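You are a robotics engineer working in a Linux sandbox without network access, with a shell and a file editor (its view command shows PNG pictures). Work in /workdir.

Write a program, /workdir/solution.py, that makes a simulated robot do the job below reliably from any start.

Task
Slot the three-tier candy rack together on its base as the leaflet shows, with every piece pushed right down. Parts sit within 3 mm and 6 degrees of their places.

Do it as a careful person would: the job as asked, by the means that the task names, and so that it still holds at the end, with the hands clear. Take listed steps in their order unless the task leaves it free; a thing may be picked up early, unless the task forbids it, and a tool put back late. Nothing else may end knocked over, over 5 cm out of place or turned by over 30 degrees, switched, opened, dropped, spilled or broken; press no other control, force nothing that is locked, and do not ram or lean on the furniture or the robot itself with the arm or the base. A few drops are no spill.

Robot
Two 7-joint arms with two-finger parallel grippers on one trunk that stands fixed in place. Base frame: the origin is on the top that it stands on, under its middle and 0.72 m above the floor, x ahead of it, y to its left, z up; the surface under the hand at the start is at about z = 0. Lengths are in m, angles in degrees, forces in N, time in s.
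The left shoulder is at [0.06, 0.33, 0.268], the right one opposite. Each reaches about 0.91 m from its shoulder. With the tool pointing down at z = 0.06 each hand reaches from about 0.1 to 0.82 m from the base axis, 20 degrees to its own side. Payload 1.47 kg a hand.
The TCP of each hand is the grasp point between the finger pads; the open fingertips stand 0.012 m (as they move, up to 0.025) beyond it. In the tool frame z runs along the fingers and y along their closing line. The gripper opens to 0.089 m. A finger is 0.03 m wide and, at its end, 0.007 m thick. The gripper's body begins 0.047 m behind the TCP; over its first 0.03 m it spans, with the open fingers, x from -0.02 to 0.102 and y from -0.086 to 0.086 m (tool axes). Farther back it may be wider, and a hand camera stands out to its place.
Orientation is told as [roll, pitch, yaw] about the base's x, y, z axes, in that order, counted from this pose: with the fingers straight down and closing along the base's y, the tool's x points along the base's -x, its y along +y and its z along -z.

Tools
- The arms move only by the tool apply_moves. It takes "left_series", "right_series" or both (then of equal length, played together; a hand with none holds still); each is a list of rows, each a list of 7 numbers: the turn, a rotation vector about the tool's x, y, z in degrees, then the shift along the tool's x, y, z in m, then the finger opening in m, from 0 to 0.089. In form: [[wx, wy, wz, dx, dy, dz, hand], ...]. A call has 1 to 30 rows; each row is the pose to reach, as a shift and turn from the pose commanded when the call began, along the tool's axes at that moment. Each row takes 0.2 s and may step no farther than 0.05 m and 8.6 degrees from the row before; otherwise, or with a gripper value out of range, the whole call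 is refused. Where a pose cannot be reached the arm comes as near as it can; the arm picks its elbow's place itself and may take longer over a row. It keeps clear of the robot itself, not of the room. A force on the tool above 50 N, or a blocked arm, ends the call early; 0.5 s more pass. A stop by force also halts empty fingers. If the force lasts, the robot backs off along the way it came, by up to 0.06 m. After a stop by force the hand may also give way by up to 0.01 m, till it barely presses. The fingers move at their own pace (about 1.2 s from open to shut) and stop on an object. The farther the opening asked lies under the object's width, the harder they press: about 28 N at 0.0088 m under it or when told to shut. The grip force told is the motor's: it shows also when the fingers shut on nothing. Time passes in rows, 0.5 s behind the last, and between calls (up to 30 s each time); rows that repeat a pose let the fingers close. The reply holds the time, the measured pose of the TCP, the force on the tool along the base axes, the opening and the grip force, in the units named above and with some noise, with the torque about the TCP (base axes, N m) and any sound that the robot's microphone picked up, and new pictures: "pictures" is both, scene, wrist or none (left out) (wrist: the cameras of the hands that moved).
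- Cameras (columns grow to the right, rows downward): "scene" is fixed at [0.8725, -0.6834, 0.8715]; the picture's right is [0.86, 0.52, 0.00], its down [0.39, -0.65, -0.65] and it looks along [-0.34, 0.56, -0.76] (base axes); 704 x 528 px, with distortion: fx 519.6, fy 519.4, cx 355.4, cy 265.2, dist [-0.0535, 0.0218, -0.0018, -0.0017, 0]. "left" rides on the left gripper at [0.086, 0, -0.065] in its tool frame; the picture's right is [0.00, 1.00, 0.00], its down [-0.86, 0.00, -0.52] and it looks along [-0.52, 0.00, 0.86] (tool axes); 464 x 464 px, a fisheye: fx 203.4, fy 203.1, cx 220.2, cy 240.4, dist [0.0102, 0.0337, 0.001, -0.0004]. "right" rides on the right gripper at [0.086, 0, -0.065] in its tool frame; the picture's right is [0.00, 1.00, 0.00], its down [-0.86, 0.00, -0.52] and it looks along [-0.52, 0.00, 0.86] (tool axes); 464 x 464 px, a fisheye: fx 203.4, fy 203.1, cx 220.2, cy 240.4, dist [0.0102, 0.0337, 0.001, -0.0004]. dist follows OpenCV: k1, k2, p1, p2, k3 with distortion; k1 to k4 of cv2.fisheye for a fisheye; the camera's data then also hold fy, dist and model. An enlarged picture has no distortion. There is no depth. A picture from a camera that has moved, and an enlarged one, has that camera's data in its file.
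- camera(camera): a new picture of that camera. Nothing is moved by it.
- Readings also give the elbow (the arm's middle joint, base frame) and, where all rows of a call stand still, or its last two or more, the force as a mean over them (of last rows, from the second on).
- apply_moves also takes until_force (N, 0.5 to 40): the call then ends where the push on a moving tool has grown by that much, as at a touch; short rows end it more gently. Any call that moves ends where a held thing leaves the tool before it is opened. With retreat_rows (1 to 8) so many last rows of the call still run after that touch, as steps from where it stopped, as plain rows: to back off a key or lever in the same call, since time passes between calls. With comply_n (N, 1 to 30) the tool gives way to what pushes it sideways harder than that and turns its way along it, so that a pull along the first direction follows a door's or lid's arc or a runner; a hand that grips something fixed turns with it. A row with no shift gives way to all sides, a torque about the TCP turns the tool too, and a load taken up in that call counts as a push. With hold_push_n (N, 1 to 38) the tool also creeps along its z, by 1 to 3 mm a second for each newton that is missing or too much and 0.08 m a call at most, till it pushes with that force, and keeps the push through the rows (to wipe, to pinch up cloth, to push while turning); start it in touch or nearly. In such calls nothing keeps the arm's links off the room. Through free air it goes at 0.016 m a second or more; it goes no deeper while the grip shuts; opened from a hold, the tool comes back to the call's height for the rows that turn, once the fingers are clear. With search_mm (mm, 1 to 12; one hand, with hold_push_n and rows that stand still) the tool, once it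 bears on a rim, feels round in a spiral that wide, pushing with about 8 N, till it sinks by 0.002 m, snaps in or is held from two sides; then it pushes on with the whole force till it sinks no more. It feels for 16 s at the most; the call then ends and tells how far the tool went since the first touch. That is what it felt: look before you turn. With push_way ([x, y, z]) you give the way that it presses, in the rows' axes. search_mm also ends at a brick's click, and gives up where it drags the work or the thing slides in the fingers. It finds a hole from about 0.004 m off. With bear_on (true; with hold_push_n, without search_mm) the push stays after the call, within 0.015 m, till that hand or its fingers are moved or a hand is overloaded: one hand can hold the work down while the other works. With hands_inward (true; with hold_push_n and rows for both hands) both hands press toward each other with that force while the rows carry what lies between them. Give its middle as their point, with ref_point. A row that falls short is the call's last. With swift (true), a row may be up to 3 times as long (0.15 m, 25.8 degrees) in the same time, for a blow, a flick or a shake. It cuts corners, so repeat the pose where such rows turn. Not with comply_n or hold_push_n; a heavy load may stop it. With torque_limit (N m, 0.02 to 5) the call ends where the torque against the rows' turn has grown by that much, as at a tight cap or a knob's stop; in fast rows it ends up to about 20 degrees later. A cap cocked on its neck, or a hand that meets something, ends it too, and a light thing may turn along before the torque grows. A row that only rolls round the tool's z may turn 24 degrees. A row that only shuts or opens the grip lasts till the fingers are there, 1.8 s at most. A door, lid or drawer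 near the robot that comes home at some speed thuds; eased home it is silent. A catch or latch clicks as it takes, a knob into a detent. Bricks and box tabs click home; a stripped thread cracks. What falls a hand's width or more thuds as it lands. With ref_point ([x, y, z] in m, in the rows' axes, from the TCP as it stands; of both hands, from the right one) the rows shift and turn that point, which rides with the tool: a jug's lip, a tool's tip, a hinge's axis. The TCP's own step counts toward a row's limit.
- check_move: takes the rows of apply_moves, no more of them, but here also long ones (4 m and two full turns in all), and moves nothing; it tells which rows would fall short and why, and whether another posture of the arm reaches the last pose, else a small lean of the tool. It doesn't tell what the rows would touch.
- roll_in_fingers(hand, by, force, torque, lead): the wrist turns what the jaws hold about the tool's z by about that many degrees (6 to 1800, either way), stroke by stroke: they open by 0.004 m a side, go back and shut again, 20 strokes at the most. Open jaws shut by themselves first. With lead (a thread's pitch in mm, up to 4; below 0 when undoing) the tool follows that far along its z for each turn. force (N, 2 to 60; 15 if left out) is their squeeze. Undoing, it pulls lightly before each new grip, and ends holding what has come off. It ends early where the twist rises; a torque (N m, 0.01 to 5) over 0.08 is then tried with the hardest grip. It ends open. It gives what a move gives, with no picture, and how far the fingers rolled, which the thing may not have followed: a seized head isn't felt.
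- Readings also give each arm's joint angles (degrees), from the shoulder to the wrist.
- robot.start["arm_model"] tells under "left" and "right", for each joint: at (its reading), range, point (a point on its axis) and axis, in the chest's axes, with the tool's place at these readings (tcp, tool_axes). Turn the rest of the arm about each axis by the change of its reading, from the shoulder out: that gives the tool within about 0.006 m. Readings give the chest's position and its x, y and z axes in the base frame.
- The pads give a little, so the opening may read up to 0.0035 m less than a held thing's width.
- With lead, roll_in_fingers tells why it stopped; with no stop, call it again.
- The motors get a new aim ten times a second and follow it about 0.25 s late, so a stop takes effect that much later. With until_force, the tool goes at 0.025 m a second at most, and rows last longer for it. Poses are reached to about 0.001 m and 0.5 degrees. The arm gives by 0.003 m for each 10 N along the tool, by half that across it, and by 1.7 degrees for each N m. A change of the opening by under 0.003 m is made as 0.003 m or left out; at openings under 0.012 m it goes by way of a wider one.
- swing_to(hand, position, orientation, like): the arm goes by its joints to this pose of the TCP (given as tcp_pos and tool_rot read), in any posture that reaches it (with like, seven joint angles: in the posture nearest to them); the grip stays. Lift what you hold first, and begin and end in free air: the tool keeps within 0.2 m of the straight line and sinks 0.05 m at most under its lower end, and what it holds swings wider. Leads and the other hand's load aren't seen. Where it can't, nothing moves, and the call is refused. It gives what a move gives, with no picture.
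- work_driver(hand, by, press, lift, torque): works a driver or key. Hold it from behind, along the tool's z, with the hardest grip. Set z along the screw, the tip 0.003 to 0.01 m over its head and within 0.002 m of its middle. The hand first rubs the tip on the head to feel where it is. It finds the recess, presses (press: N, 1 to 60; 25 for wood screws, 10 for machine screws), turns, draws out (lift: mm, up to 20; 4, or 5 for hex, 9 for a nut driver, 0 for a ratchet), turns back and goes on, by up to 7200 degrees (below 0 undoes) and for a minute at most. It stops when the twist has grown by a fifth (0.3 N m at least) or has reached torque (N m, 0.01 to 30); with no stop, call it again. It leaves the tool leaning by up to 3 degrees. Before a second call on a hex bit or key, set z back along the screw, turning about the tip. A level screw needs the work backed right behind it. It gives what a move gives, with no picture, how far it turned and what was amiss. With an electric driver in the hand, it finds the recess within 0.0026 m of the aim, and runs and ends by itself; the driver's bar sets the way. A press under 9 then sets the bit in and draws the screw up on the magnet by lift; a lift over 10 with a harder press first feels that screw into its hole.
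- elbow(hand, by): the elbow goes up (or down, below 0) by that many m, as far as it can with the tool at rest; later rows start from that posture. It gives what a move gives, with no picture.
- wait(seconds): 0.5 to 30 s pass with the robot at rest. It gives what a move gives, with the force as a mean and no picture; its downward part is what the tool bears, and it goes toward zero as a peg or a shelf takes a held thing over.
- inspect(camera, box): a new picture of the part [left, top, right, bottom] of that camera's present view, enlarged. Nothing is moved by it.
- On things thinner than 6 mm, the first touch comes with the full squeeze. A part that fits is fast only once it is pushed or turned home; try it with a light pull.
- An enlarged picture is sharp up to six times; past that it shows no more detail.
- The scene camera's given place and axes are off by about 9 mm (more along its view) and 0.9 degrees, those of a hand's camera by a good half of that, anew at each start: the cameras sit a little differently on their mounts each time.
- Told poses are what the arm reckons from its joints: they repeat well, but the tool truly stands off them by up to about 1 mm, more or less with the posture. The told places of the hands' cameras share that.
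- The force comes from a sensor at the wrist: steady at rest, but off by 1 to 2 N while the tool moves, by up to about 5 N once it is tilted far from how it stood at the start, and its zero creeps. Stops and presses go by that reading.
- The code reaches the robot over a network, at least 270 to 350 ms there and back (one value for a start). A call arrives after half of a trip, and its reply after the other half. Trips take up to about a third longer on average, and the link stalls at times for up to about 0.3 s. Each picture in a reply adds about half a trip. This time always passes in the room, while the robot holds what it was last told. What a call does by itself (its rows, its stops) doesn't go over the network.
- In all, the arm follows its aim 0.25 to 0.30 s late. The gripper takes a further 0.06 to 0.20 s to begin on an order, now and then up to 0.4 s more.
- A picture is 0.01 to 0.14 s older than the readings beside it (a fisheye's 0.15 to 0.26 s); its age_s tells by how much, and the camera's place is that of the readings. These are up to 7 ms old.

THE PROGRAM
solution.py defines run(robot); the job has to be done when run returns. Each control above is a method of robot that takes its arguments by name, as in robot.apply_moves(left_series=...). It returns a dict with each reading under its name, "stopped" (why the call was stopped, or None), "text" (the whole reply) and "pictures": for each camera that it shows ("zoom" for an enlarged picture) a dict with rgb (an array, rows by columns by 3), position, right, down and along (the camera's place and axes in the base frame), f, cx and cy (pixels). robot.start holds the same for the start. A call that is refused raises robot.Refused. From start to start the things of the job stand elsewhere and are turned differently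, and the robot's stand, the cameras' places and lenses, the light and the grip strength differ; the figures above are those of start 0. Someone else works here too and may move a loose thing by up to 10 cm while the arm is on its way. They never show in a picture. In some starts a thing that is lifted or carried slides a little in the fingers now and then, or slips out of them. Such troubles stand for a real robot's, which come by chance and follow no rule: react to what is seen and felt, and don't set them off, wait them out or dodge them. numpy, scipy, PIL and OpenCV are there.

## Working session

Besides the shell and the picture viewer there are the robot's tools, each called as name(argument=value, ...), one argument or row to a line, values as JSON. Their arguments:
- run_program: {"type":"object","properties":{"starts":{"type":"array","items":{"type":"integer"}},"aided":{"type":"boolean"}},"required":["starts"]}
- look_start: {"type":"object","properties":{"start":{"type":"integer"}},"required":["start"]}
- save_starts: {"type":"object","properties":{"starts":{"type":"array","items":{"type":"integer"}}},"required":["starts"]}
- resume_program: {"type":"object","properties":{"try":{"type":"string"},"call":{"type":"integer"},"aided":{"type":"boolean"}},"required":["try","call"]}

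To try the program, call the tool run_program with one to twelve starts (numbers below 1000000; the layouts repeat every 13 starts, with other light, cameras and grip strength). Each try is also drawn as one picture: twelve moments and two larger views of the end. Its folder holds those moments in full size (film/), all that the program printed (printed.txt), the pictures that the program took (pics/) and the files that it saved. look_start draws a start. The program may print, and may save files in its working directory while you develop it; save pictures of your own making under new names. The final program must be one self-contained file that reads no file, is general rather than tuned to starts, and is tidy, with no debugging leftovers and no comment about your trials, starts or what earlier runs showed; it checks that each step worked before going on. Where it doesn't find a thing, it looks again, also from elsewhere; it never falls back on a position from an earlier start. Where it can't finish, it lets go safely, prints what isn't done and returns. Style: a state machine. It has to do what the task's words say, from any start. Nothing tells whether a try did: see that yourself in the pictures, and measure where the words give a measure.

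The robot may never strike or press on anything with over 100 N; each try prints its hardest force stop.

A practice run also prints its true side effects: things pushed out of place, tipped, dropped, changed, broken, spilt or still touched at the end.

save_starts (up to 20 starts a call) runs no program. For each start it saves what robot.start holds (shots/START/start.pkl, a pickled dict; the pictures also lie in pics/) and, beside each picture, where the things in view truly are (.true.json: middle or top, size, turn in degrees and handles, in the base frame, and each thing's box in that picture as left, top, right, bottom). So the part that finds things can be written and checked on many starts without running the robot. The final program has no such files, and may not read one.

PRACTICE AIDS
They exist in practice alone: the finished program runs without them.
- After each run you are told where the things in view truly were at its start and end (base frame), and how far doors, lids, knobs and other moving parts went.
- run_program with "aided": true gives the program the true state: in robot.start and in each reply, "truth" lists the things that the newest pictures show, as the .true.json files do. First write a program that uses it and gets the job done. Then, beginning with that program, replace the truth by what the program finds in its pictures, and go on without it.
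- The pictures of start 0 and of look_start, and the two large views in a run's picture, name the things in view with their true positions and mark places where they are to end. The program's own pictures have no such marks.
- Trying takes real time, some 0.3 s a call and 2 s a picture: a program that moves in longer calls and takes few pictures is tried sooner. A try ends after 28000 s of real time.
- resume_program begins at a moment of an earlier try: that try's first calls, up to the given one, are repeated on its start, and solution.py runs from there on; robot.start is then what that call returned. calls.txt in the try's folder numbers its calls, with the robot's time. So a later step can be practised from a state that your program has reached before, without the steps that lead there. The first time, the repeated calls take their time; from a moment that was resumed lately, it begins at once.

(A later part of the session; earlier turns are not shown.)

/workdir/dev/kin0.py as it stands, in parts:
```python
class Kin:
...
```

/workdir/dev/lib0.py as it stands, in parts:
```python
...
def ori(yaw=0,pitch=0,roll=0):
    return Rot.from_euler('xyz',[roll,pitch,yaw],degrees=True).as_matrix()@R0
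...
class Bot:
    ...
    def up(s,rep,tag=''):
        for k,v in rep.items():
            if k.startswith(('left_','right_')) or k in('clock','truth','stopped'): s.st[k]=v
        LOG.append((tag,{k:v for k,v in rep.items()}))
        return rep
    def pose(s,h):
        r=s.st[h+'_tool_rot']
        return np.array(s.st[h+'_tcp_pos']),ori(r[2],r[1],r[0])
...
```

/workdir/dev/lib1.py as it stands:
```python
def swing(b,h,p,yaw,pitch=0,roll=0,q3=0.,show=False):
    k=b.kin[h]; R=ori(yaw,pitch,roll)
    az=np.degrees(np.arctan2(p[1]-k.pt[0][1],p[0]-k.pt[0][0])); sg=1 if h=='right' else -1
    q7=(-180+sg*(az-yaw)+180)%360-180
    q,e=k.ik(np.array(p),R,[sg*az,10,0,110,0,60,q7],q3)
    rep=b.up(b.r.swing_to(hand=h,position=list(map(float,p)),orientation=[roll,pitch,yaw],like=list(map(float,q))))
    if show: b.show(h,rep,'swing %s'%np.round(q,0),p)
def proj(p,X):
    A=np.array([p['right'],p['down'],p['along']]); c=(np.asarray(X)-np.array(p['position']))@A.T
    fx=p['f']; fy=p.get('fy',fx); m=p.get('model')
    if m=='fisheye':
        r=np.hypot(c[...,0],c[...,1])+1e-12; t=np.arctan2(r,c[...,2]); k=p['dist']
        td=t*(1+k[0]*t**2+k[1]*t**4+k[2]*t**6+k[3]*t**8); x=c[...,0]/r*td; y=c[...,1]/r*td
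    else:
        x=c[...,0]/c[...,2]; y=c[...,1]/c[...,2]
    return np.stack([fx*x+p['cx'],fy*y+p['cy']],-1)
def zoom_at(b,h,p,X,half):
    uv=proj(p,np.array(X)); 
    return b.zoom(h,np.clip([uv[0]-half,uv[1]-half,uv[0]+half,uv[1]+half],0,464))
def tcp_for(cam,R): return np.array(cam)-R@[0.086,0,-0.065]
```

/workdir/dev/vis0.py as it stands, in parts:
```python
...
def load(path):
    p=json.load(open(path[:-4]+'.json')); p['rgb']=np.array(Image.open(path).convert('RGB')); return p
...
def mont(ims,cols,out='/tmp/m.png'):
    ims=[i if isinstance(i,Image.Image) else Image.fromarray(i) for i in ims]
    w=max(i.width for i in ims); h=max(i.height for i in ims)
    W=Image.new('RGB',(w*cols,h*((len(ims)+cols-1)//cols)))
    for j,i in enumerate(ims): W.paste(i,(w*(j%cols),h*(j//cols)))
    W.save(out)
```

```bash
cd /workdir; grep -v "not settled" runs/008_start0/printed.txt | sed 's/ M \[[^]]*\]//; s/TRUTH//; s/the force on the tool changed by as much as was asked/STOP/' | cut -c1-150 | awk 'NR<=22 || (NR>=29 && NR<=58) || (NR>=68 && NR<=100) || (NR>=112&&NR<=140)'; grep -c "not settled" runs/008_start0/printed.txt;  ls runs/008_start0/pics/*.png | wc -l
```

```text
gripped r 77.2 [-130.  -300.   111.9] [-0.2, 0.3, 90.3] F [-0.3  0.4  0.2] g 0.0087 28.3 q3 1.1  
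    side jig [-130. -300.   83.] tool [-0.2  0.1 28.9] 90.0 0 [0.014, 0.152]
!lifted r 80.3 [-130.1 -300.   260.2] [-0.2, 0.0, 90.0] F [-0.1 -0.3 -1.4] g 0.0087 28.0 q3 1.1  
    side jig [-130. -300.  231.] tool [-0.   0.  29.2] 90.0 0 [0.162, 0.301]
    side jig [  0. 100. 114.] tool [ 0.4 -0.6 28.5] -180.0 1 [0.044, 0.184]
!above r 98.5 [  0.4  99.8 129.7] [0.1, 0.0, 179.8] F [-0.4  0.  -1.3] g 0.0087 28.3 q3 20.0  
  in r 99.8 [  0.6  99.4 124.4] [0.2, 0.0, -179.8] F [ 0.1 -0.3 -1.2] g 0.0087 28.1 q3 19.9  
  in r 101.9 [  0.5  99.8 119.6] [0.2, -0.1, -179.9] F [ 0.  -0.3 -1.5] g 0.0093 28.0 q3 19.8  
  in r 103.3 [  0.7 100.  114.4] [0.1, 0.0, -179.8] F [ 0.2  0.  -1.3] g 0.0093 28.1 q3 19.7  
  push r 105.0 [  0.3 100.3 112.5] [0.2, 0.2, -179.9] F [-2.6 -1.2  3.9] g 0.0093 27.5 q3 19.5  
    side jig [  1. 101.  84.] tool [ 0.6 -0.8 28.5] -180.0 0 [0.015, 0.153]
    side jig [  0. 100.  84.] tool [ -0.4  -0.4 111.2] -180.0 0 [0.015, 0.153]
gripped r 133.7 [ -77.9 -298.9  112. ] [0.2, 0.1, 89.6] F [-0.1  0.1 -0.1] g 0.0093 27.8 q3 -1.8  
    side jig [ -78. -300.   83.] tool [ 1.1 -0.  29. ] 90.0 0 [0.014, 0.152]
!lifted r 136.7 [ -78.4 -300.   259.9] [0.1, 0.2, 90.1] F [ 0.   0.1 -1.2] g 0.0087 28.3 q3 -1.4  
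    side jig [ -78. -301.  231.] tool [ 0.9 -0.4 28.9] 90.0 0 [0.162, 0.3]
    side jig [   1. -100.  113.] tool [ 1.4 -0.4 29.4] -179.0 1 [0.043, 0.183]
!above r 154.1 [   0.3 -100.5  130.1] [0.2, -0.3, -179.6] F [-0.3 -0.2 -0.8] g 0.0087 28.3 q3 7.8  
  in r 155.4 [   0.2 -100.6  124.8] [0.2, -0.3, -179.6] F [-0.7 -0.1 -0.4] g 0.0087 27.7 q3 7.7  
  in r 157.0 [  -0.6 -100.   123.9] [0.3, 0.1, -179.8] F [-1.   0.   0.1] g 0.0093 27.6 q3 7.7 stopped in row 2 (right hand): the force on the tool ch
  push r 158.8 [  -0.2 -100.5  117.9] [-0.1, -0.2, -179.8] F [-0.4  0.1 -1.4] g 0.0093 28.2 q3 7.7  
    side jig [   1. -100.   89.] tool [ 1.3 -0.4 28.9] -180.0 0 [0.02, 0.159]
    shelf jig [ 63.  -1. 122.] tool [ 0.6 -0.3 10.1] 90.0 1 [0.117, 0.128]
!above l 207.3 [6.200e+01 1.000e-01 1.198e+02] [0.2, 0.1, 90.0] F [ 0.1  0.1 -0.6] g 0.0549 27.9 q3 -1.3  
  in l 208.9 [ 62.1   0.6 111.1] [0.2, 0.1, 90.1] F [ 1.   0.1 -0.6] g 0.0549 27.2 q3 -1.2  
  in l 210.5 [ 6.210e+01 -1.000e-01  1.024e+02] [0.2, 0.1, 90.0] F [ 0.1  0.1 -0.5] g 0.0549 28.5 q3 -1.1  
  in l 212.0 [62.1 -0.1 94.6] [0.2, 0.1, 90.0] F [ 0.2  0.  -0.6] g 0.0549 27.6 q3 -1.1  
  push l 213.6 [62.2 -0.6 93.4] [-0.2, -0.3, 90.1] F [-3.   1.3  7.5] g 0.0549 27.7 q3 -1.3  
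    shelf jig [62. -1. 84.] tool [0.4 0.2 9.4] 90.0 0 [0.079, 0.088]
    shelf jig [62.  0. 84.] tool [-1.000e-01 -4.000e-01  1.122e+02] 90.0 0 [0.079, 0.088]
!look shelf l 228.2 [ 36.1 300.1 100.3] [0.1, 0.1, 90.1] F [0.1 0.2 0. ] g 0.0747 0.0 q3 -1.5  
gripped l 239.7 [ 35.9 300.4  38.3] [0.0, 0.1, 90.1] F [-0.2  0.   0.7] g 0.0549 27.7 q3 -1.0  
    shelf jig [ 36. 300.  29.] tool [ 0.4 -0.1  9.3] 90.0 0 [0.024, 0.033]
!lifted l 243.9 [ 24.8 279.8 200.3] [0.1, 0.1, 90.1] F [ 0.2  0.  -0.6] g 0.0549 27.8 q3 0.4  
    shelf jig [ 25. 279. 191.] tool [ 0.8 -0.2  9.3] 90.0 0 [0.186, 0.195]
    shelf jig [  0.  -1. 147.] tool [ 0.3 -0.   9.9] 90.0 0 [0.143, 0.152]
!above l 260.4 [ -0.4   0.  145.4] [0.1, 0.0, 90.2] F [ 0.2  0.1 -0.7] g 0.0549 27.7 q3 8.4  
  in l 262.2 [-1.000e-01  2.000e-01  1.363e+02] [0.1, 0.0, 90.2] F [ 1.4  0.3 -0.3] g 0.0549 28.0 q3 8.3  
  in l 263.8 [  0.    0.  127.1] [0.1, 0.0, 90.2] F [ 0.1  0.  -0.5] g 0.0549 27.5 q3 8.3  
  in l 265.2 [-1.000e-01 -2.000e-01  1.193e+02] [0.1, 0.0, 90.2] F [ 0.3  0.2 -0.5] g 0.0549 27.6 q3 8.3  
  push l 266.9 [ 1.000e-01 -8.000e-01  1.185e+02] [0.1, 0.1, 90.3] F [-2.1  1.1  7.3] g 0.0549 28.1 q3 8.3  
    shelf jig [  0.  -1. 109.] tool [0.2 0.1 9.5] 90.0 0 [0.104, 0.113]
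    shelf jig [  0.   0. 109.] tool [ 0.  -1.1 86. ] 90.0 0 [0.104, 0.113]
!look shelf l 282.9 [121.4 300.2  99.8] [0.4, 0.0, 90.0] F [-0.2  0.1  0.3] g 0.0753 0.1 q3 -1.1  
gripped l 292.9 [121.  299.8  38.2] [-0.1, 0.2, 90.0] F [-0.3  0.2  0.6] g 0.0549 27.6 q3 -0.6  
    shelf jig [121. 300.  29.] tool [-0.2  0.   9.2] 90.0 0 [0.024, 0.033]
!lifted l 297.1 [ 84.  280.3 200.7] [-0.3, 0.2, 90.0] F [ 0.   0.1 -0.1] g 0.0549 28.2 q3 0.7  
    shelf jig [ 84. 280. 191.] tool [0.3 0.1 9.7] 90.0 0 [0.186, 0.195]
    shelf jig [-62.   0. 172.] tool [-0.2  0.1 10.2] 90.0 0 [0.167, 0.177]
!above l 310.4 [-6.220e+01  1.000e-01  1.702e+02] [0.0, 0.0, 90.0] F [ 0.   0.1 -0.4] g 0.0549 28.3 q3 9.6  
  in l 312.0 [-62.    0.5 160.5] [0.0, -0.1, 90.1] F [ 0.3 -0.1 -0.8] g 0.0549 28.4 q3 9.6  
  in l 313.5 [-62.    0.2 152.9] [0.0, -0.1, 90.0] F [-0.1  0.4 -0.5] g 0.0549 28.1 q3 9.6  
    lip jig [ 93.   0. 116.] tool [ 0.4  0.  46.3] 90.0 1 [0.077, 0.154]
!above r 370.5 [ 92.8   0.3 150.3] [-0.1, 0.0, 90.1] F [ 0.6 -0.7 -1.1] g 0.006 27.5 q3 5.4  
  in r 372.2 [ 93.1   0.9 138.8] [-0.1, 0.0, 90.2] F [ 0.5 -0.2 -0.7] g 0.006 28.0 q3 5.3  
  in r 374.1 [ 93.    0.4 125.9] [-0.1, -0.1, 90.1] F [ 0.9 -0.4 -0.6] g 0.006 27.2 q3 5.2  
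  in r 375.7 [ 93.1   0.4 115.4] [-0.1, -0.1, 90.2] F [ 0.8  0.  -0.7] g 0.006 27.1 q3 5.1  
  push r 377.4 [ 93.4   1.  113.2] [0.0, 0.3, 90.2] F [0.8 0.8 3.5] g 0.006 26.9 q3 4.9  
    lip jig [93.  0. 67.] tool [ 0.8  0.4 46.2] 90.0 0 [0.029, 0.104]
    lip jig [93.  0. 67.] tool [  0.4  -1.  104.9] 90.0 0 [0.029, 0.104]
gripped r 404.2 [  77.9 -300.8   97.7] [0.1, 0.0, 90.2] F [ 0.3 -0.4 -0.6] g 0.006 27.5 q3 -1.0  
    lip jig [  78. -300.   52.] tool [-0.8 -0.2 45.7] 90.0 0 [0.014, 0.089]
!lifted r 407.4 [  78.  -300.5  259.1] [0.1, 0.0, 90.2] F [ 0.   0.  -1.2] g 0.006 27.1 q3 -1.6  
    lip jig [  78. -300.  213.] tool [-0.5 -0.1 46.1] 90.0 0 [0.175, 0.25]
!beside r 419.6 [ 32.1   0.5 191.9] [-0.3, -0.2, 89.7] F [ 0.4 -0.5 -1.1] g 0.006 26.7 q3 8.5  
    lip jig [ 31.   0. 141.] tool [-0.2  0.3 46. ] 90.0 0 [0.102, 0.179]
!above r 424.8 [ 31.2  -0.2 174.9] [0.1, 0.1, 90.2] F [ 0.1  0.2 -0.8] g 0.006 27.4 q3 8.4  
  in r 426.5 [ 31.1   1.5 167.1] [-0.1, 0.5, 90.2] F [0.  1.4 3.7] g 0.006 27.5 q3 8.2  
  in r 429.0 [ 32.1   2.5 158.8] [-0.2, -0.1, 90.2] F [ 0.7 -0.3 -1.1] g 0.006 27.4 q3 8.1 stopped in row 6 (right hand): the force on the tool change
  push r 430.7 [ 32.2   3.  153.6] [-0.2, -0.1, 90.2] F [-0.2 -0.5 -1. ] g 0.006 27.7 q3 8.1  
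    lip jig [ 32.   2. 108.] tool [ 1.1  0.4 45.6] 90.0 3 [0.064, 0.153]
    lip jig [31.  0. 92.] tool [ -0.8  -0.  107.9] 90.0 0 [0.054, 0.129]
gripped r 456.3 [  25.9 -300.    97.7] [-0.3, 0.3, 90.4] F [-0.8 -0.3 -0.5] g 0.006 27.9 q3 -0.1  
    lip jig [  26. -300.   52.] tool [-0.2  0.1 45.7] 90.0 0 [0.014, 0.089]
!lifted r 459.4 [  26.2 -300.6  259.9] [0.1, 0.2, 90.0] F [-0.1 -0.4 -1. ] g 0.006 27.4 q3 -0.5  
    lip jig [  26. -301.  214.] tool [ 0.2  0.1 45.9] 90.0 0 [0.176, 0.251]
!beside r 471.4 [-29.5   0.7 218.7] [0.2, 0.1, 90.3] F [ 0.4  0.  -1.1] g 0.006 27.5 q3 15.2  
    lip jig [-31.   0. 166.] tool [-0.1  0.  46. ] 90.0 0 [0.128, 0.204]
!above r 479.7 [-30.9   0.  199.9] [-0.1, 0.1, 89.8] F [ 0.2 -0.6 -1.2] g 0.006 27.0 q3 15.0  
  in r 481.3 [-30.6  -0.2 188.4] [-0.1, 0.1, 89.9] F [ 0.8 -0.3 -1.1] g 0.006 27.6 q3 14.9  
  in r 483.0 [-3.070e+01 -1.000e-01  1.768e+02] [-0.1, 0.1, 89.8] F [ 0.8  0.  -1.2] g 0.006 27.3 q3 14.8  
  in r 484.6 [-30.6   0.  165. ] [-0.1, 0.1, 89.8] F [ 0.7 -0.4 -0.6] g 0.006 27.0 q3 14.7  
  push r 486.3 [-30.6   0.2 163.1] [-0.2, 0.3, 89.8] F [-0.9 -0.8  6.2] g 0.006 27.2 q3 14.6  
    lip jig [-31.   0. 117.] tool [-0.   0.6 46.1] 90.0 0 [0.079, 0.154]
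    lip jig [-31.   0. 117.] tool [ -0.3   0.  103.9] 90.0 0 [0.079, 0.154]
!lifted l 567.5 [ 62.3 202.1 230.1] [0.3, 0.2, -179.9] F [0.2 0.3 0.3] g 0.006 26.9 q3 -0.8  
    divider jig [ 63. 202. 209.] tool [ 0.6 -0.  21.1] -180.0 0 [0.192, 0.226]
    divider jig [ 63. -33. 120.] tool [ 1.6 -0.2 20.9] -180.0 0 [0.103, 0.137]
!above l 584.3 [ 62.2 -33.2 128.9] [0.4, 0.2, -180.0] F [0.6 0.3 0.3] g 0.006 27.1 q3 1.2  
  in l 585.6 [ 62.5 -33.1 125.5] [0.3, 0.2, -180.0] F [0.5 0.5 0.3] g 0.006 27.3 q3 1.2  
  in l 586.9 [ 62.3 -33.4 124.6] [0.4, 0.2, -180.0] F [-1.1  1.4  3.2] g 0.006 26.6 q3 1.2  
  in l 588.1 [ 62.2 -34.2 124.4] [0.4, 0.3, 180.0] F [-4.6  4.  11.1] g 0.006 27.2 q3 1.2  
  push l 589.8 [ 62.2 -35.3 124.5] [0.6, 0.4, 179.9] F [-8.   5.1 18.7] g 0.006 26.8 q3 1.3  
    divider jig [ 63. -36. 104.] tool [ 0.7  0.5 20.5] 180.0 1 [0.086, 0.121]
    divider jig [ 63. -33.  97.] tool [ 1.   2.3 62.4] -180.0 0 [0.08, 0.114]
gripped l 617.9 [-130.5  254.    54.2] [0.1, -0.2, -179.9] F [0.3 0.4 0.3] g 0.006 27.0 q3 4.2  
    divider jig [-130.  254.   33.] tool [ 0.6 -0.  21.2] -180.0 0 [0.016, 0.05]
!lifted l 622.8 [ 62.9 200.4 229.7] [-0.1, 0.2, -179.9] F [0.6 0.3 0.3] g 0.006 27.0 q3 0.5  
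    divider jig [ 64. 200. 208.] tool [ 1.   0.4 21.7] -180.0 0 [0.191, 0.226]
    divider jig [ 62.  33. 120.] tool [ 0.3  0.1 21.2] -180.0 0 [0.103, 0.137]
!above l 639.0 [ 61.7  33.3 128.7] [-0.3, 0.0, -179.9] F [0.4 0.6 0.5] g 0.006 26.5 q3 4.0  
  in l 640.2 [ 61.5  33.3 125.1] [-0.3, 0.0, -179.9] F [0.4 0.5 0.2] g 0.006 27.5 q3 4.0  
  in l 641.3 [ 61.5  33.2 123.3] [-0.3, 0.0, -179.9] F [0.6 0.1 0.4] g 0.006 27.6 q3 4.0  
  in l 642.6 [ 61.4  33.5 118.3] [-0.3, 0.0, -179.9] F [0.7 0.1 0.1] g 0.006 27.2 q3 4.0  
  push l 644.2 [ 62.   32.8 118.1] [-0.2, -0.2, -179.9] F [-2.1  2.1  7. ] g 0.006 26.7 q3 4.0  
    divider jig [63. 33. 97.] tool [ 1.1 -0.1 21.1] -180.0 0 [0.079, 0.114]
    divider jig [63. 33. 97.] tool [ 1.7  0.9 70.6] -180.0 0 [0.08, 0.114]
gripped l 667.3 [-129.9  299.9   54.1] [0.0, -0.2, -180.0] F [0.4 0.4 0. ] g 0.006 27.4 q3 1.5  
    divider jig [-130.  300.   33.] tool [-0.  -0.1 21.1] -180.0 0 [0.016, 0.05]
!lifted l 671.6 [ -0.4 200.1 229.3] [0.0, 0.0, -180.0] F [0.7 0.3 0.5] g 0.006 27.4 q3 5.7  
    divider jig [  0. 200. 208.] tool [ 0.4  0.1 21.3] -180.0 0 [0.191, 0.225]
    divider jig [  0. -33. 145.] tool [-0.4 -0.2 21.5] -180.0 0 [0.128, 0.162]
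!above l 687.8 [  0.4 -33.3 153.9] [0.0, 0.0, -180.0] F [0.4 0.6 0.2] g 0.006 27.0 q3 11.3  
  in l 689.1 [  0.6 -33.4 151.6] [0.1, 0.0, -180.0] F [0.7 0.5 1.9] g 0.006 26.8 q3 11.3  
44
93
```

View /workdir/runs/008_start0/film.png

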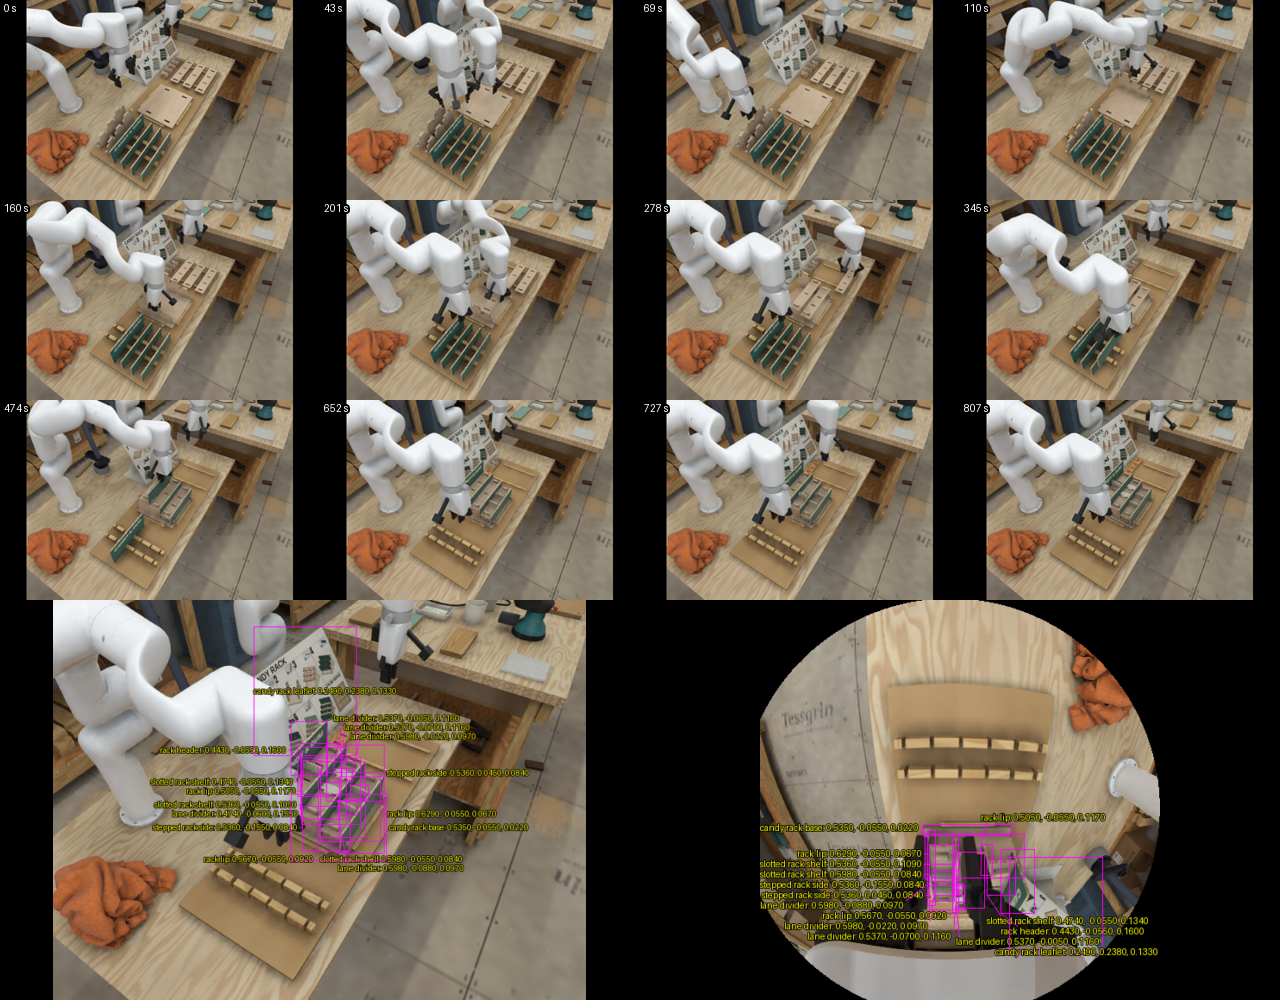

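```bash
cd /workdir/dev; python3 -c "
from vis0 import *
L=pickle.load(open('../runs/008_start0/log.pkl','rb'))
P=[(t,list(r['pictures'].values())[0]['rgb']) for t,r in L if r.get('pictures')]
print([(i,t) for i,(t,_) in enumerate(P)][16:60])
idx=[i for i,(t,_) in enumerate(P) if t in('hover side','hover shelf','hover0 lip','hover divider','final','look divider')]
sel=[idx[0],idx[2],idx[4],idx[6],idx[8],idx[9],idx[13],idx[-1]]
mont([P[i][1] for i in sel],4)
"
cat > e5.py <<'EOF'
def run(robot):
    b=Bot(robot); b.kin={h:Kin(robot.start,h) for h in('left','right')}
    c=np.array([0.535,-0.055,0]); cmd={}
    def sw(h,u,v,z,yaw):
        swing(b,h,c+[u,v,z],yaw); cmd[h]=(c+[u,v,z],ori(yaw))
    def mv(h,u,v,z,yaw,tag='',step=0.03,hold=0,gap=None,**kw):
        p0,Rc=cmd[h]; p=c+[u,v,z]; R=ori(yaw)
        if gap is not None: b.gap[h]=gap
        d=Rc.T@(p-p0); w=Rot.from_matrix(Rc.T@R).as_rotvec(degrees=True)
        n=max(1,int(np.ceil(max(np.linalg.norm(d)/step,np.linalg.norm(w)/8)-1e-6)))
        rows=[[*map(float,w*k/n),*map(float,d*k/n),b.gap[h]] for k in list(range(1,n+1))+[n]*hold]
        rep=b.up(robot.apply_moves(**{h+'_series':rows},**kw)); cmd[h]=(p,R)
        pm,Rm=b.pose(h)
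        if tag: print(tag,rep['clock'],'cmd',np.round((p-c)*1000,1),'err',np.round((pm-p)*1000,1),np.round(Rot.from_matrix(Rm@R.T).as_rotvec(degrees=True),1),'F',rep[h+'_force'],rep[h+'_moment'],(rep['stopped'] or '')[:50],[l[:200] for l in rep['text'].split('\n') if not l.startswith(('left','right','chest','clock','stopped'))] or '')
        if rep['stopped'] or kw.get('comply_n') or kw.get('hold_push_n'): cmd[h]=(pm,R)
        return rep
    def truth(name,h):
        t=min([t for t in b.st['truth'] if name in t['name']],key=lambda t:np.linalg.norm(np.array(t['centre'])-b.pose(h)[0])); print('    ',np.round((np.array(t['centre'])-c)*1000),t['tilt'],t['yaw'])
    h='left'
    sw(h,-0.1,0.208,0.2,180)
    mv(h,-0.13,0.208,0.1,180,'a',gap=0.022)
    mv(h,-0.13,0.208,0.1,180,'still')
    mv(h,-0.13,0.208,0.1,180,'still',hold=4)
    for k in range(1,6): mv(h,-0.13+0.0003*k,0.208,0.1,180,'u+')
    for k in range(1,6): mv(h,-0.13,0.208+0.0003*k,0.1,180,'v+')
    for z in (0.09,0.08,0.07,0.06,0.054): mv(h,-0.13,0.208,z,180,'down')
    mv(h,-0.13,0.208,0.054,180,'grip',gap=0,pictures='wrist')
    mv(h,-0.13,0.208,0.09,180)
    u0,v0,z0=-0.049,0.3-0.0333,0.063
    for du,dv in ((0.0013,0),(0,-0.0013)):
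      for name,kw in (('plain',dict(until_force=5)),('comply',dict(until_force=12,comply_n=1.5)),('push',None)):
        print('--',name,du,dv)
        mv(h,u0+du,v0+dv,0.09,180); mv(h,u0+du,v0+dv,z0+0.010,180,'above',hold=1)
        if kw: mv(h,u0+du,v0+dv,z0-0.003,180,name,step=0.002,**kw)
        else: mv(h,u0+du,v0+dv,z0+0.010,180,name,hold=10,hold_push_n=5,comply_n=1.5)
        truth('divider',h)
        p=cmd[h][0]-c; mv(h,p[0],p[1],0.09,180,'up')
    mv(h,u0,v0,0.09,180); mv(h,u0,v0+0.003,z0+0.010,180,'above',hold=1)
    mv(h,u0,v0+0.003,z0+0.010,180,'search',hold=2,hold_push_n=8,search_mm=4); truth('divider',h)
EOF
cat lib0.py kin0.py lib1.py e5.py > ../solution.py
```

```text
[(16, 'look side'), (17, 'gripped side'), (18, 'high side'), (19, 'hover side'), (20, 'placed side'), (21, 'look side'), (22, 'gripped side'), (23, 'high side'), (24, 'hover side'), (25, 'placed side'), (26, '!look shelf'), (27, 'gripped shelf'), (28, 'high shelf'), (29, 'hover shelf'), (30, 'placed shelf'), (31, '!look shelf'), (32, 'gripped shelf'), (33, 'high shelf'), (34, 'hover shelf'), (35, 'placed shelf'), (36, '!look shelf'), (37, 'gripped shelf'), (38, 'high shelf'), (39, 'hover shelf'), (40, 'placed shelf'), (41, 'look lip'), (42, 'gripped lip'), (43, 'high lip'), (44, 'hover0 lip'), (45, 'hover lip'), (46, 'placed lip'), (47, 'look lip'), (48, 'gripped lip'), (49, 'high lip'), (50, 'hover0 lip'), (51, 'hover lip'), (52, 'placed lip'), (53, 'look lip'), (54, 'gripped lip'), (55, 'high lip'), (56, 'hover0 lip'), (57, 'hover lip'), (58, 'placed lip'), (59, 'look header')]
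```

View /tmp/m.png

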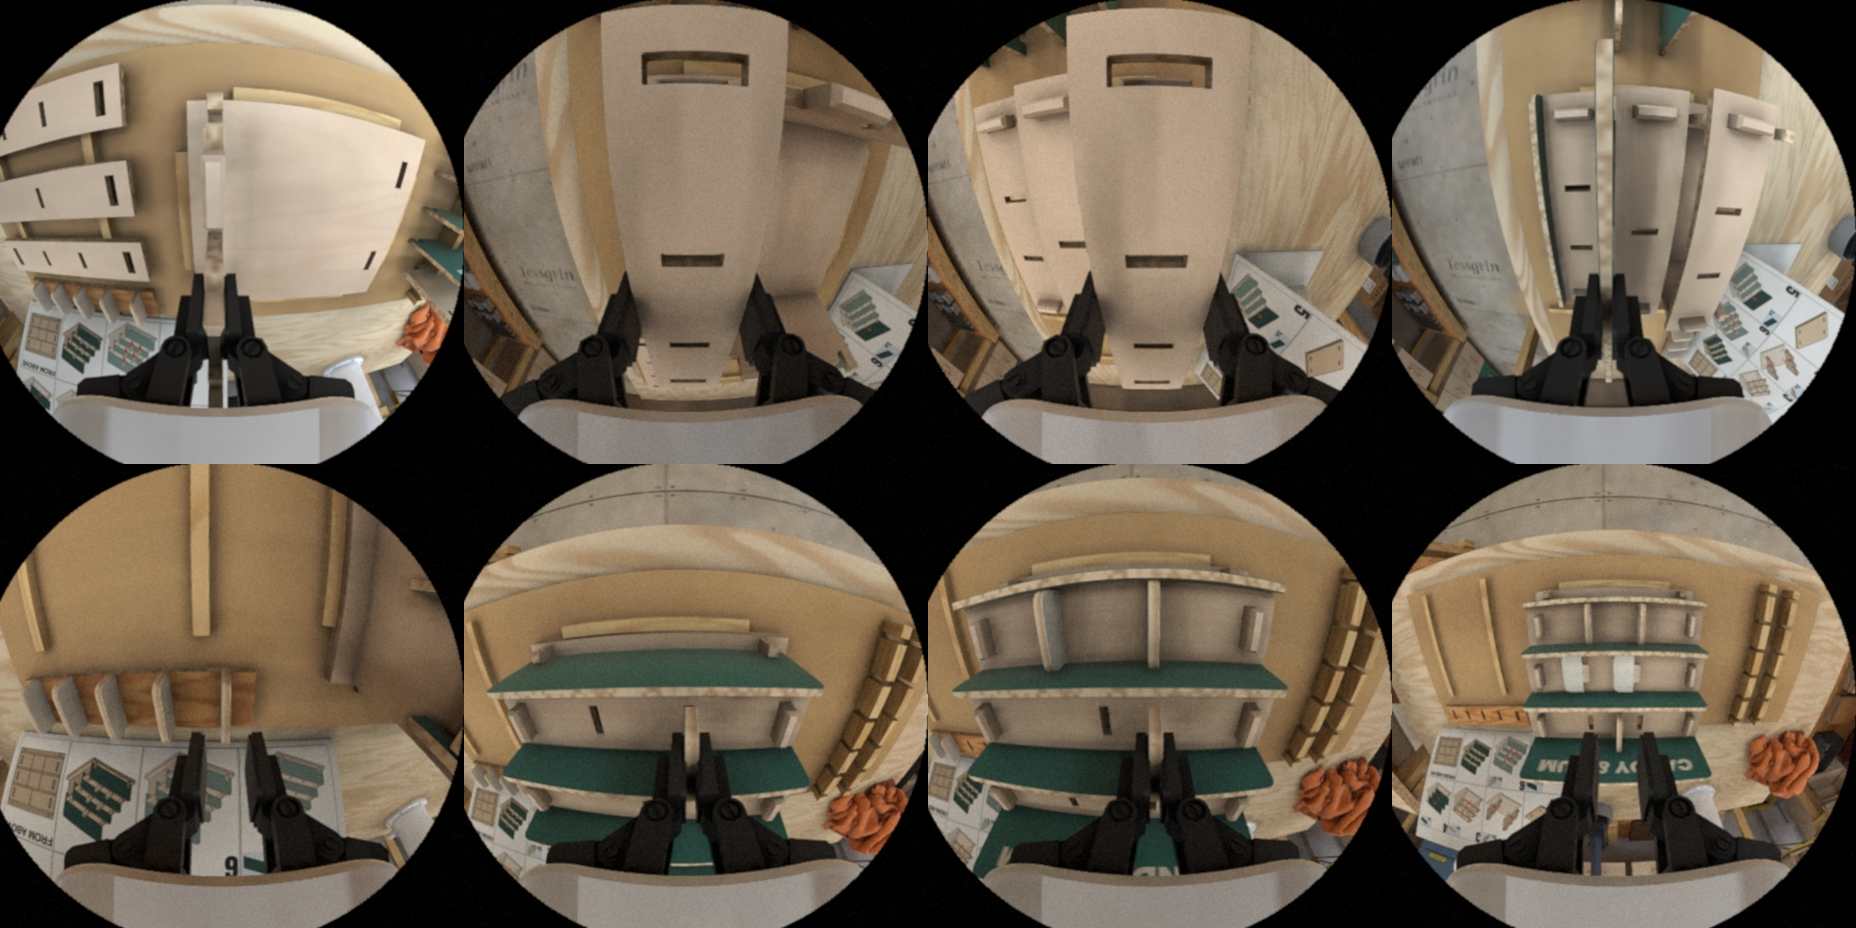

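run_program(
  starts=[0],
  aided=true,
)

```text
start 0: the program ran to its end; ended at 74 s after 48 calls; force stops 0; side effects: candy fin1 is still touched; picture: runs/009_start0/film.png
truly, at the start (base frame, m): stepped rack side middle [0.457, -0.355, 0.083], turned 90.0 degrees; stepped rack side middle [0.405, -0.355, 0.083], turned 90.0 degrees; slotted rack shelf middle [0.656, 0.245, 0.029], turned 90.0 degrees; slotted rack shelf middle [0.486, 0.245, 0.029], turned 90.0 degrees; slotted rack shelf middle [0.571, 0.245, 0.029], turned 90.0 degrees; rack lip middle [0.665, -0.355, 0.052], turned 90.0 degrees; rack lip middle [0.613, -0.355, 0.052], turned 90.0 degrees; rack lip middle [0.561, -0.355, 0.052], turned 90.0 degrees; rack header middle [0.509, -0.355, 0.07], turned 90.0 degrees; lane divider middle [0.405, 0.153, 0.033], turned 180.0 degrees; lane divider middle [0.405, 0.199, 0.033], turned 180.0 degrees; lane divider middle [0.405, 0.245, 0.033], turned 180.0 degrees; lane divider middle [0.405, 0.291, 0.033], turned 180.0 degrees; lane divider middle [0.405, 0.337, 0.033], turned 180.0 degrees; candy rack leaflet middle [0.249, 0.238, 0.133], turned 90.0 degrees; candy rack base middle [0.535, -0.055, 0.022], turned 90.0 degrees
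truly, at the end (base frame, m): stepped rack side middle [0.457, -0.355, 0.083], turned 90.0 degrees; stepped rack side middle [0.405, -0.355, 0.083], turned 90.0 degrees; slotted rack shelf middle [0.656, 0.245, 0.029], turned 90.0 degrees; slotted rack shelf middle [0.482, 0.247, 0.029], turned 90.0 degrees; slotted rack shelf middle [0.571, 0.245, 0.029], turned 90.0 degrees; rack lip middle [0.665, -0.355, 0.052], turned 90.0 degrees; rack lip middle [0.613, -0.355, 0.052], turned 90.0 degrees; rack lip middle [0.561, -0.355, 0.052], turned 90.0 degrees; rack header middle [0.509, -0.355, 0.07], turned 90.0 degrees; lane divider middle [0.482, 0.214, 0.042], turned -180.0 degrees; lane divider middle [0.405, 0.199, 0.033], turned 180.0 degrees; lane divider middle [0.405, 0.245, 0.033], turned 180.0 degrees; lane divider middle [0.405, 0.291, 0.033], turned 180.0 degrees; lane divider middle [0.405, 0.337, 0.033], turned 180.0 degrees; candy rack leaflet middle [0.249, 0.238, 0.133], turned 90.0 degrees; candy rack base middle [0.535, -0.055, 0.022], turned 90.0 degrees
. 267.  50.] 0 180.0
up 35.1 cmd [-47.2 266.8  90. ] err [-0.8  0.1  0.3] [-0.2 -0.1 -0.1] F [0.0, -0.2, 0.1] [0.02, 0.0, 0.01]  
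-- comply 0.0013 0
above 37.5 cmd [-47.7 266.7  73. ] err [-0.8  0.5 -0.1] [-0.2  0.   0. ] F [0.0, 0.0, 0.0] [-0.01, 0.01, 0.01]  
comply 39.8 cmd [-47.7 266.7  60. ] err [-0.3  0.2  3.2] [-0.2  0.   0. ] F [-2.9, 0.7, 7.5] [0.05, 0.1, 0.01]  
     [-48. 267.  42.] 0 180.0
up 41.0 cmd [-48.  266.9  90. ] err [-0.6 -0.  -3.6] [-0.2  0.  -0.1] F [-0.1, -0.1, -0.4] [0.02, -0.02, 0.01]  
-- push 0.0013 0
above 43.3 cmd [-47.7 266.7  73. ] err [ 0.   0.  -3.4] [-0.2 -0.1 -0. ] F [-0.1, -0.1, 0.0] [0.01, -0.02, -0.01]  
push 46.4 cmd [-47.7 266.7  73. ] err [ -0.1   0.  -10.2] [-0.2  0.   0. ] F [-0.2, 1.1, 4.4] [0.03, 0.09, -0.02]  
     [-48. 266.  42.] 0 180.0
up 47.5 cmd [-47.8 266.7  90. ] err [-1.4  0.  -2.5] [-0.2  0.  -0.1] F [0.3, 0.2, -0.3] [-0.03, 0.06, -0.01]  
-- plain 0 -0.0013
above 49.9 cmd [-49.  265.4  73. ] err [-0.6  0.3 -2.4] [ 0.2  0.1 -0.1] F [-0.1, 0.0, -0.2] [-0.01, -0.01, 0.0]  
plain 52.0 cmd [-49.  265.4  60. ] err [-0.4  0.2  2.9] [ 0.2  0.1 -0.1] F [0.4, -0.1, 0.6] [-0.01, 0.04, -0.01] stopped in row 6 (left hand): the force on the too 
     [-50. 265.  42.] 0 180.0
up 53.0 cmd [-49.4 265.6  90. ] err [-0.7 -0.5  0.6] [ 0.2 -0.  -0.1] F [-0.1, 0.1, 0.2] [-0.01, 0.0, 0.0]  
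-- comply 0 -0.0013
above 55.4 cmd [-49.  265.4  73. ] err [-0.5 -0.1 -0.2] [ 0.2  0.1 -0.1] F [0.0, 0.2, -0.1] [-0.03, 0.01, 0.0]  
comply 57.7 cmd [-49.  265.4  60. ] err [-0.2 -0.4  2.8] [ 0.1  0.1 -0.1] F [-2.5, 0.9, 7.0] [0.01, 0.07, -0.01]  
     [-49. 265.  42.] 0 180.0
up 58.8 cmd [-49.2 265.   90. ] err [-0.2 -0.  -2.6] [ 0.2  0.1 -0.1] F [0.0, 0.0, -0.2] [0.0, 0.01, -0.01]  
-- push 0 -0.0013
above 61.3 cmd [-49.  265.4  73. ] err [-0.8 -0.1 -2.8] [ 0.2  0.1 -0.1] F [-0.1, -0.2, 0.1] [0.03, 0.0, -0.01]  
push 64.4 cmd [-49.  265.4  73. ] err [ -0.6   0.3 -10.1] [-0.3  0.3 -0.1] F [-0.9, -0.3, 4.4] [-0.01, -0.06, 0.0]  
     [-50. 265.  42.] 0 180.0
up 65.5 cmd [-49.6 265.7  90. ] err [-1.   0.4 -2.4] [-0.2  0.5 -0.1] F [0.0, 0.4, 0.1] [-0.06, 0.02, 0.0]  
above 68.0 cmd [-49.  269.7  73. ] err [-0.6  0.2 -1.6] [-0.2  0.5 -0.1] F [0.1, 0.1, 0.2] [0.0, 0.01, 0.0]  
search 73.9 cmd [-49.  269.7  73. ] err [ -4.   -0.2 -10.1] [-0.2  0.2  0. ] F [-0.2, 0.1, 0.3] [0.0, 0.03, 0.0] stopped in row 3 (left hand): it sank and bears ag ['the left tool went since the first touch: [-0.004, 0.0001, -0.0086]']
     [-53. 269.  42.] 0 -180.0
```

```bash
cd /workdir; cut -c1-220 $(ls -d runs/* | tail -1)/printed.txt | head -45
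```

```text
a 6.7 cmd [-130.  208.  100.] err [-0.4  0.   0. ] [-0.2  0.   0. ] F [0.0, -0.2, 0.1] [0.02, 0.0, 0.0]  
still 7.8 cmd [-130.  208.  100.] err [-0.3  0.   0.1] [-0.2  0.   0. ] F [0.0, -0.2, 0.1] [0.03, 0.0, 0.0]  
still 9.7 cmd [-130.  208.  100.] err [-0.3  0.   0.1] [-0.2  0.   0. ] F [-0.1, -0.2, 0.1] [0.02, -0.02, 0.01]  
u+ 10.8 cmd [-129.7  208.   100. ] err [-0.6  0.   0.1] [-0.2  0.   0. ] F [-0.2, -0.1, 0.1] [0.01, -0.02, 0.01]  
u+ 11.9 cmd [-129.4  208.   100. ] err [ 0.   0.8 -0.1] [-0.2  0.   0. ] F [0.0, -0.3, 0.1] [0.04, 0.0, 0.0]  
u+ 13.0 cmd [-129.1  208.   100. ] err [ 0.4 -0.3 -0.1] [-0.2  0.  -0.1] F [-0.2, -0.2, 0.1] [0.03, -0.02, 0.0]  
u+ 14.1 cmd [-128.8  208.   100. ] err [ 0.1 -0.3 -0.1] [-0.2  0.   0. ] F [-0.2, -0.2, 0.0] [0.03, -0.03, 0.0]  
u+ 15.2 cmd [-128.5  208.   100. ] err [-0.2 -0.3 -0.1] [-0.2  0.   0. ] F [-0.2, -0.2, 0.0] [0.03, -0.02, 0.0]  
v+ 16.2 cmd [-130.   208.3  100. ] err [-0.3  0.1 -0.3] [-0.2 -0.1 -0. ] F [-0.1, 0.1, 0.1] [-0.01, 0.0, 0.0]  
v+ 17.3 cmd [-130.   208.6  100. ] err [-0.3 -0.2 -0.3] [-0.2  0.   0. ] F [-0.1, 0.1, 0.0] [-0.01, 0.0, -0.01]  
v+ 18.4 cmd [-130.   208.9  100. ] err [ 0.6 -0.1 -0.3] [-0.2  0.   0. ] F [0.2, -0.1, 0.0] [0.03, 0.02, -0.01]  
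v+ 19.5 cmd [-130.   209.2  100. ] err [ 0.   0.3 -0.4] [-0.2  0.   0. ] F [0.0, -0.1, 0.1] [0.01, 0.01, 0.0]  
v+ 20.6 cmd [-130.   209.5  100. ] err [ 0.  -0.1 -0.4] [-0.2  0.   0. ] F [0.1, 0.0, 0.2] [0.01, 0.02, 0.0]  
down 21.7 cmd [-130.  208.   90.] err [-0.4  0.1  0.1] [-0.2  0.  -0.1] F [0.0, 0.3, -0.4] [-0.03, 0.0, 0.01]  
down 22.8 cmd [-130.  208.   80.] err [-0.2  0.1  0.5] [-0.2  0.  -0.1] F [-0.1, 0.0, 0.1] [0.0, -0.01, 0.01]  
down 23.9 cmd [-130.  208.   70.] err [-0.2  0.1 -0.1] [-0.2  0.   0. ] F [0.1, 0.0, 0.0] [-0.01, 0.02, 0.01]  
down 25.0 cmd [-130.  208.   60.] err [ 0.3 -0.2 -0.2] [-0.2  0.   0. ] F [0.1, 0.0, 0.2] [0.0, 0.02, 0.0]  
down 26.1 cmd [-130.  208.   54.] err [ 0.1  0.5 -0.2] [-0.2  0.   0. ] F [0.1, 0.1, 0.1] [-0.03, 0.03, 0.01]  
grip 27.9 cmd [-130.  208.   54.] err [0.2 0.  0.1] [-0.2  0.  -0.1] F [0.0, -0.1, 0.1] [0.01, -0.01, 0.01]  
-- plain 0.0013 0
above 32.4 cmd [-47.7 266.7  73. ] err [ 0.   0.4 -0.1] [-0.2  0.   0. ] F [-0.2, 0.0, 0.0] [0.0, -0.02, 0.0]  
plain 34.0 cmd [-47.7 266.7  60. ] err [ 0.5  0.1 11.4] [-0.2  0.  -0.1] F [-0.2, 0.1, 0.0] [-0.01, 0.0, 0.0] stopped in row 4 (left hand): the force on the too 
     [-47. 267.  50.] 0 180.0
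up 35.1 cmd [-47.2 266.8  90. ] err [-0.8  0.1  0.3] [-0.2 -0.1 -0.1] F [0.0, -0.2, 0.1] [0.02, 0.0, 0.01]  
-- comply 0.0013 0
above 37.5 cmd [-47.7 266.7  73. ] err [-0.8  0.5 -0.1] [-0.2  0.   0. ] F [0.0, 0.0, 0.0] [-0.01, 0.01, 0.01]  
comply 39.8 cmd [-47.7 266.7  60. ] err [-0.3  0.2  3.2] [-0.2  0.   0. ] F [-2.9, 0.7, 7.5] [0.05, 0.1, 0.01]  
     [-48. 267.  42.] 0 180.0
up 41.0 cmd [-48.  266.9  90. ] err [-0.6 -0.  -3.6] [-0.2  0.  -0.1] F [-0.1, -0.1, -0.4] [0.02, -0.02, 0.01]  
-- push 0.0013 0
above 43.3 cmd [-47.7 266.7  73. ] err [ 0.   0.  -3.4] [-0.2 -0.1 -0. ] F [-0.1, -0.1, 0.0] [0.01, -0.02, -0.01]  
push 46.4 cmd [-47.7 266.7  73. ] err [ -0.1   0.  -10.2] [-0.2  0.   0. ] F [-0.2, 1.1, 4.4] [0.03, 0.09, -0.02]  
     [-48. 266.  42.] 0 180.0
up 47.5 cmd [-47.8 266.7  90. ] err [-1.4  0.  -2.5] [-0.2  0.  -0.1] F [0.3, 0.2, -0.3] [-0.03, 0.06, -0.01]  
-- plain 0 -0.0013
above 49.9 cmd [-49.  265.4  73. ] err [-0.6  0.3 -2.4] [ 0.2  0.1 -0.1] F [-0.1, 0.0, -0.2] [-0.01, -0.01, 0.0]  
plain 52.0 cmd [-49.  265.4  60. ] err [-0.4  0.2  2.9] [ 0.2  0.1 -0.1] F [0.4, -0.1, 0.6] [-0.01, 0.04, -0.01] stopped in row 6 (left hand): the force on the too 
     [-50. 265.  42.] 0 180.0
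up 53.0 cmd [-49.4 265.6  90. ] err [-0.7 -0.5  0.6] [ 0.2 -0.  -0.1] F [-0.1, 0.1, 0.2] [-0.01, 0.0, 0.0]  
-- comply 0 -0.0013
above 55.4 cmd [-49.  265.4  73. ] err [-0.5 -0.1 -0.2] [ 0.2  0.1 -0.1] F [0.0, 0.2, -0.1] [-0.03, 0.01, 0.0]  
comply 57.7 cmd [-49.  265.4  60. ] err [-0.2 -0.4  2.8] [ 0.1  0.1 -0.1] F [-2.5, 0.9, 7.0] [0.01, 0.07, -0.01]  
     [-49. 265.  42.] 0 180.0
up 58.8 cmd [-49.2 265.   90. ] err [-0.2 -0.  -2.6] [ 0.2  0.1 -0.1] F [0.0, 0.0, -0.2] [0.0, 0.01, -0.01]  
-- push 0 -0.0013
```

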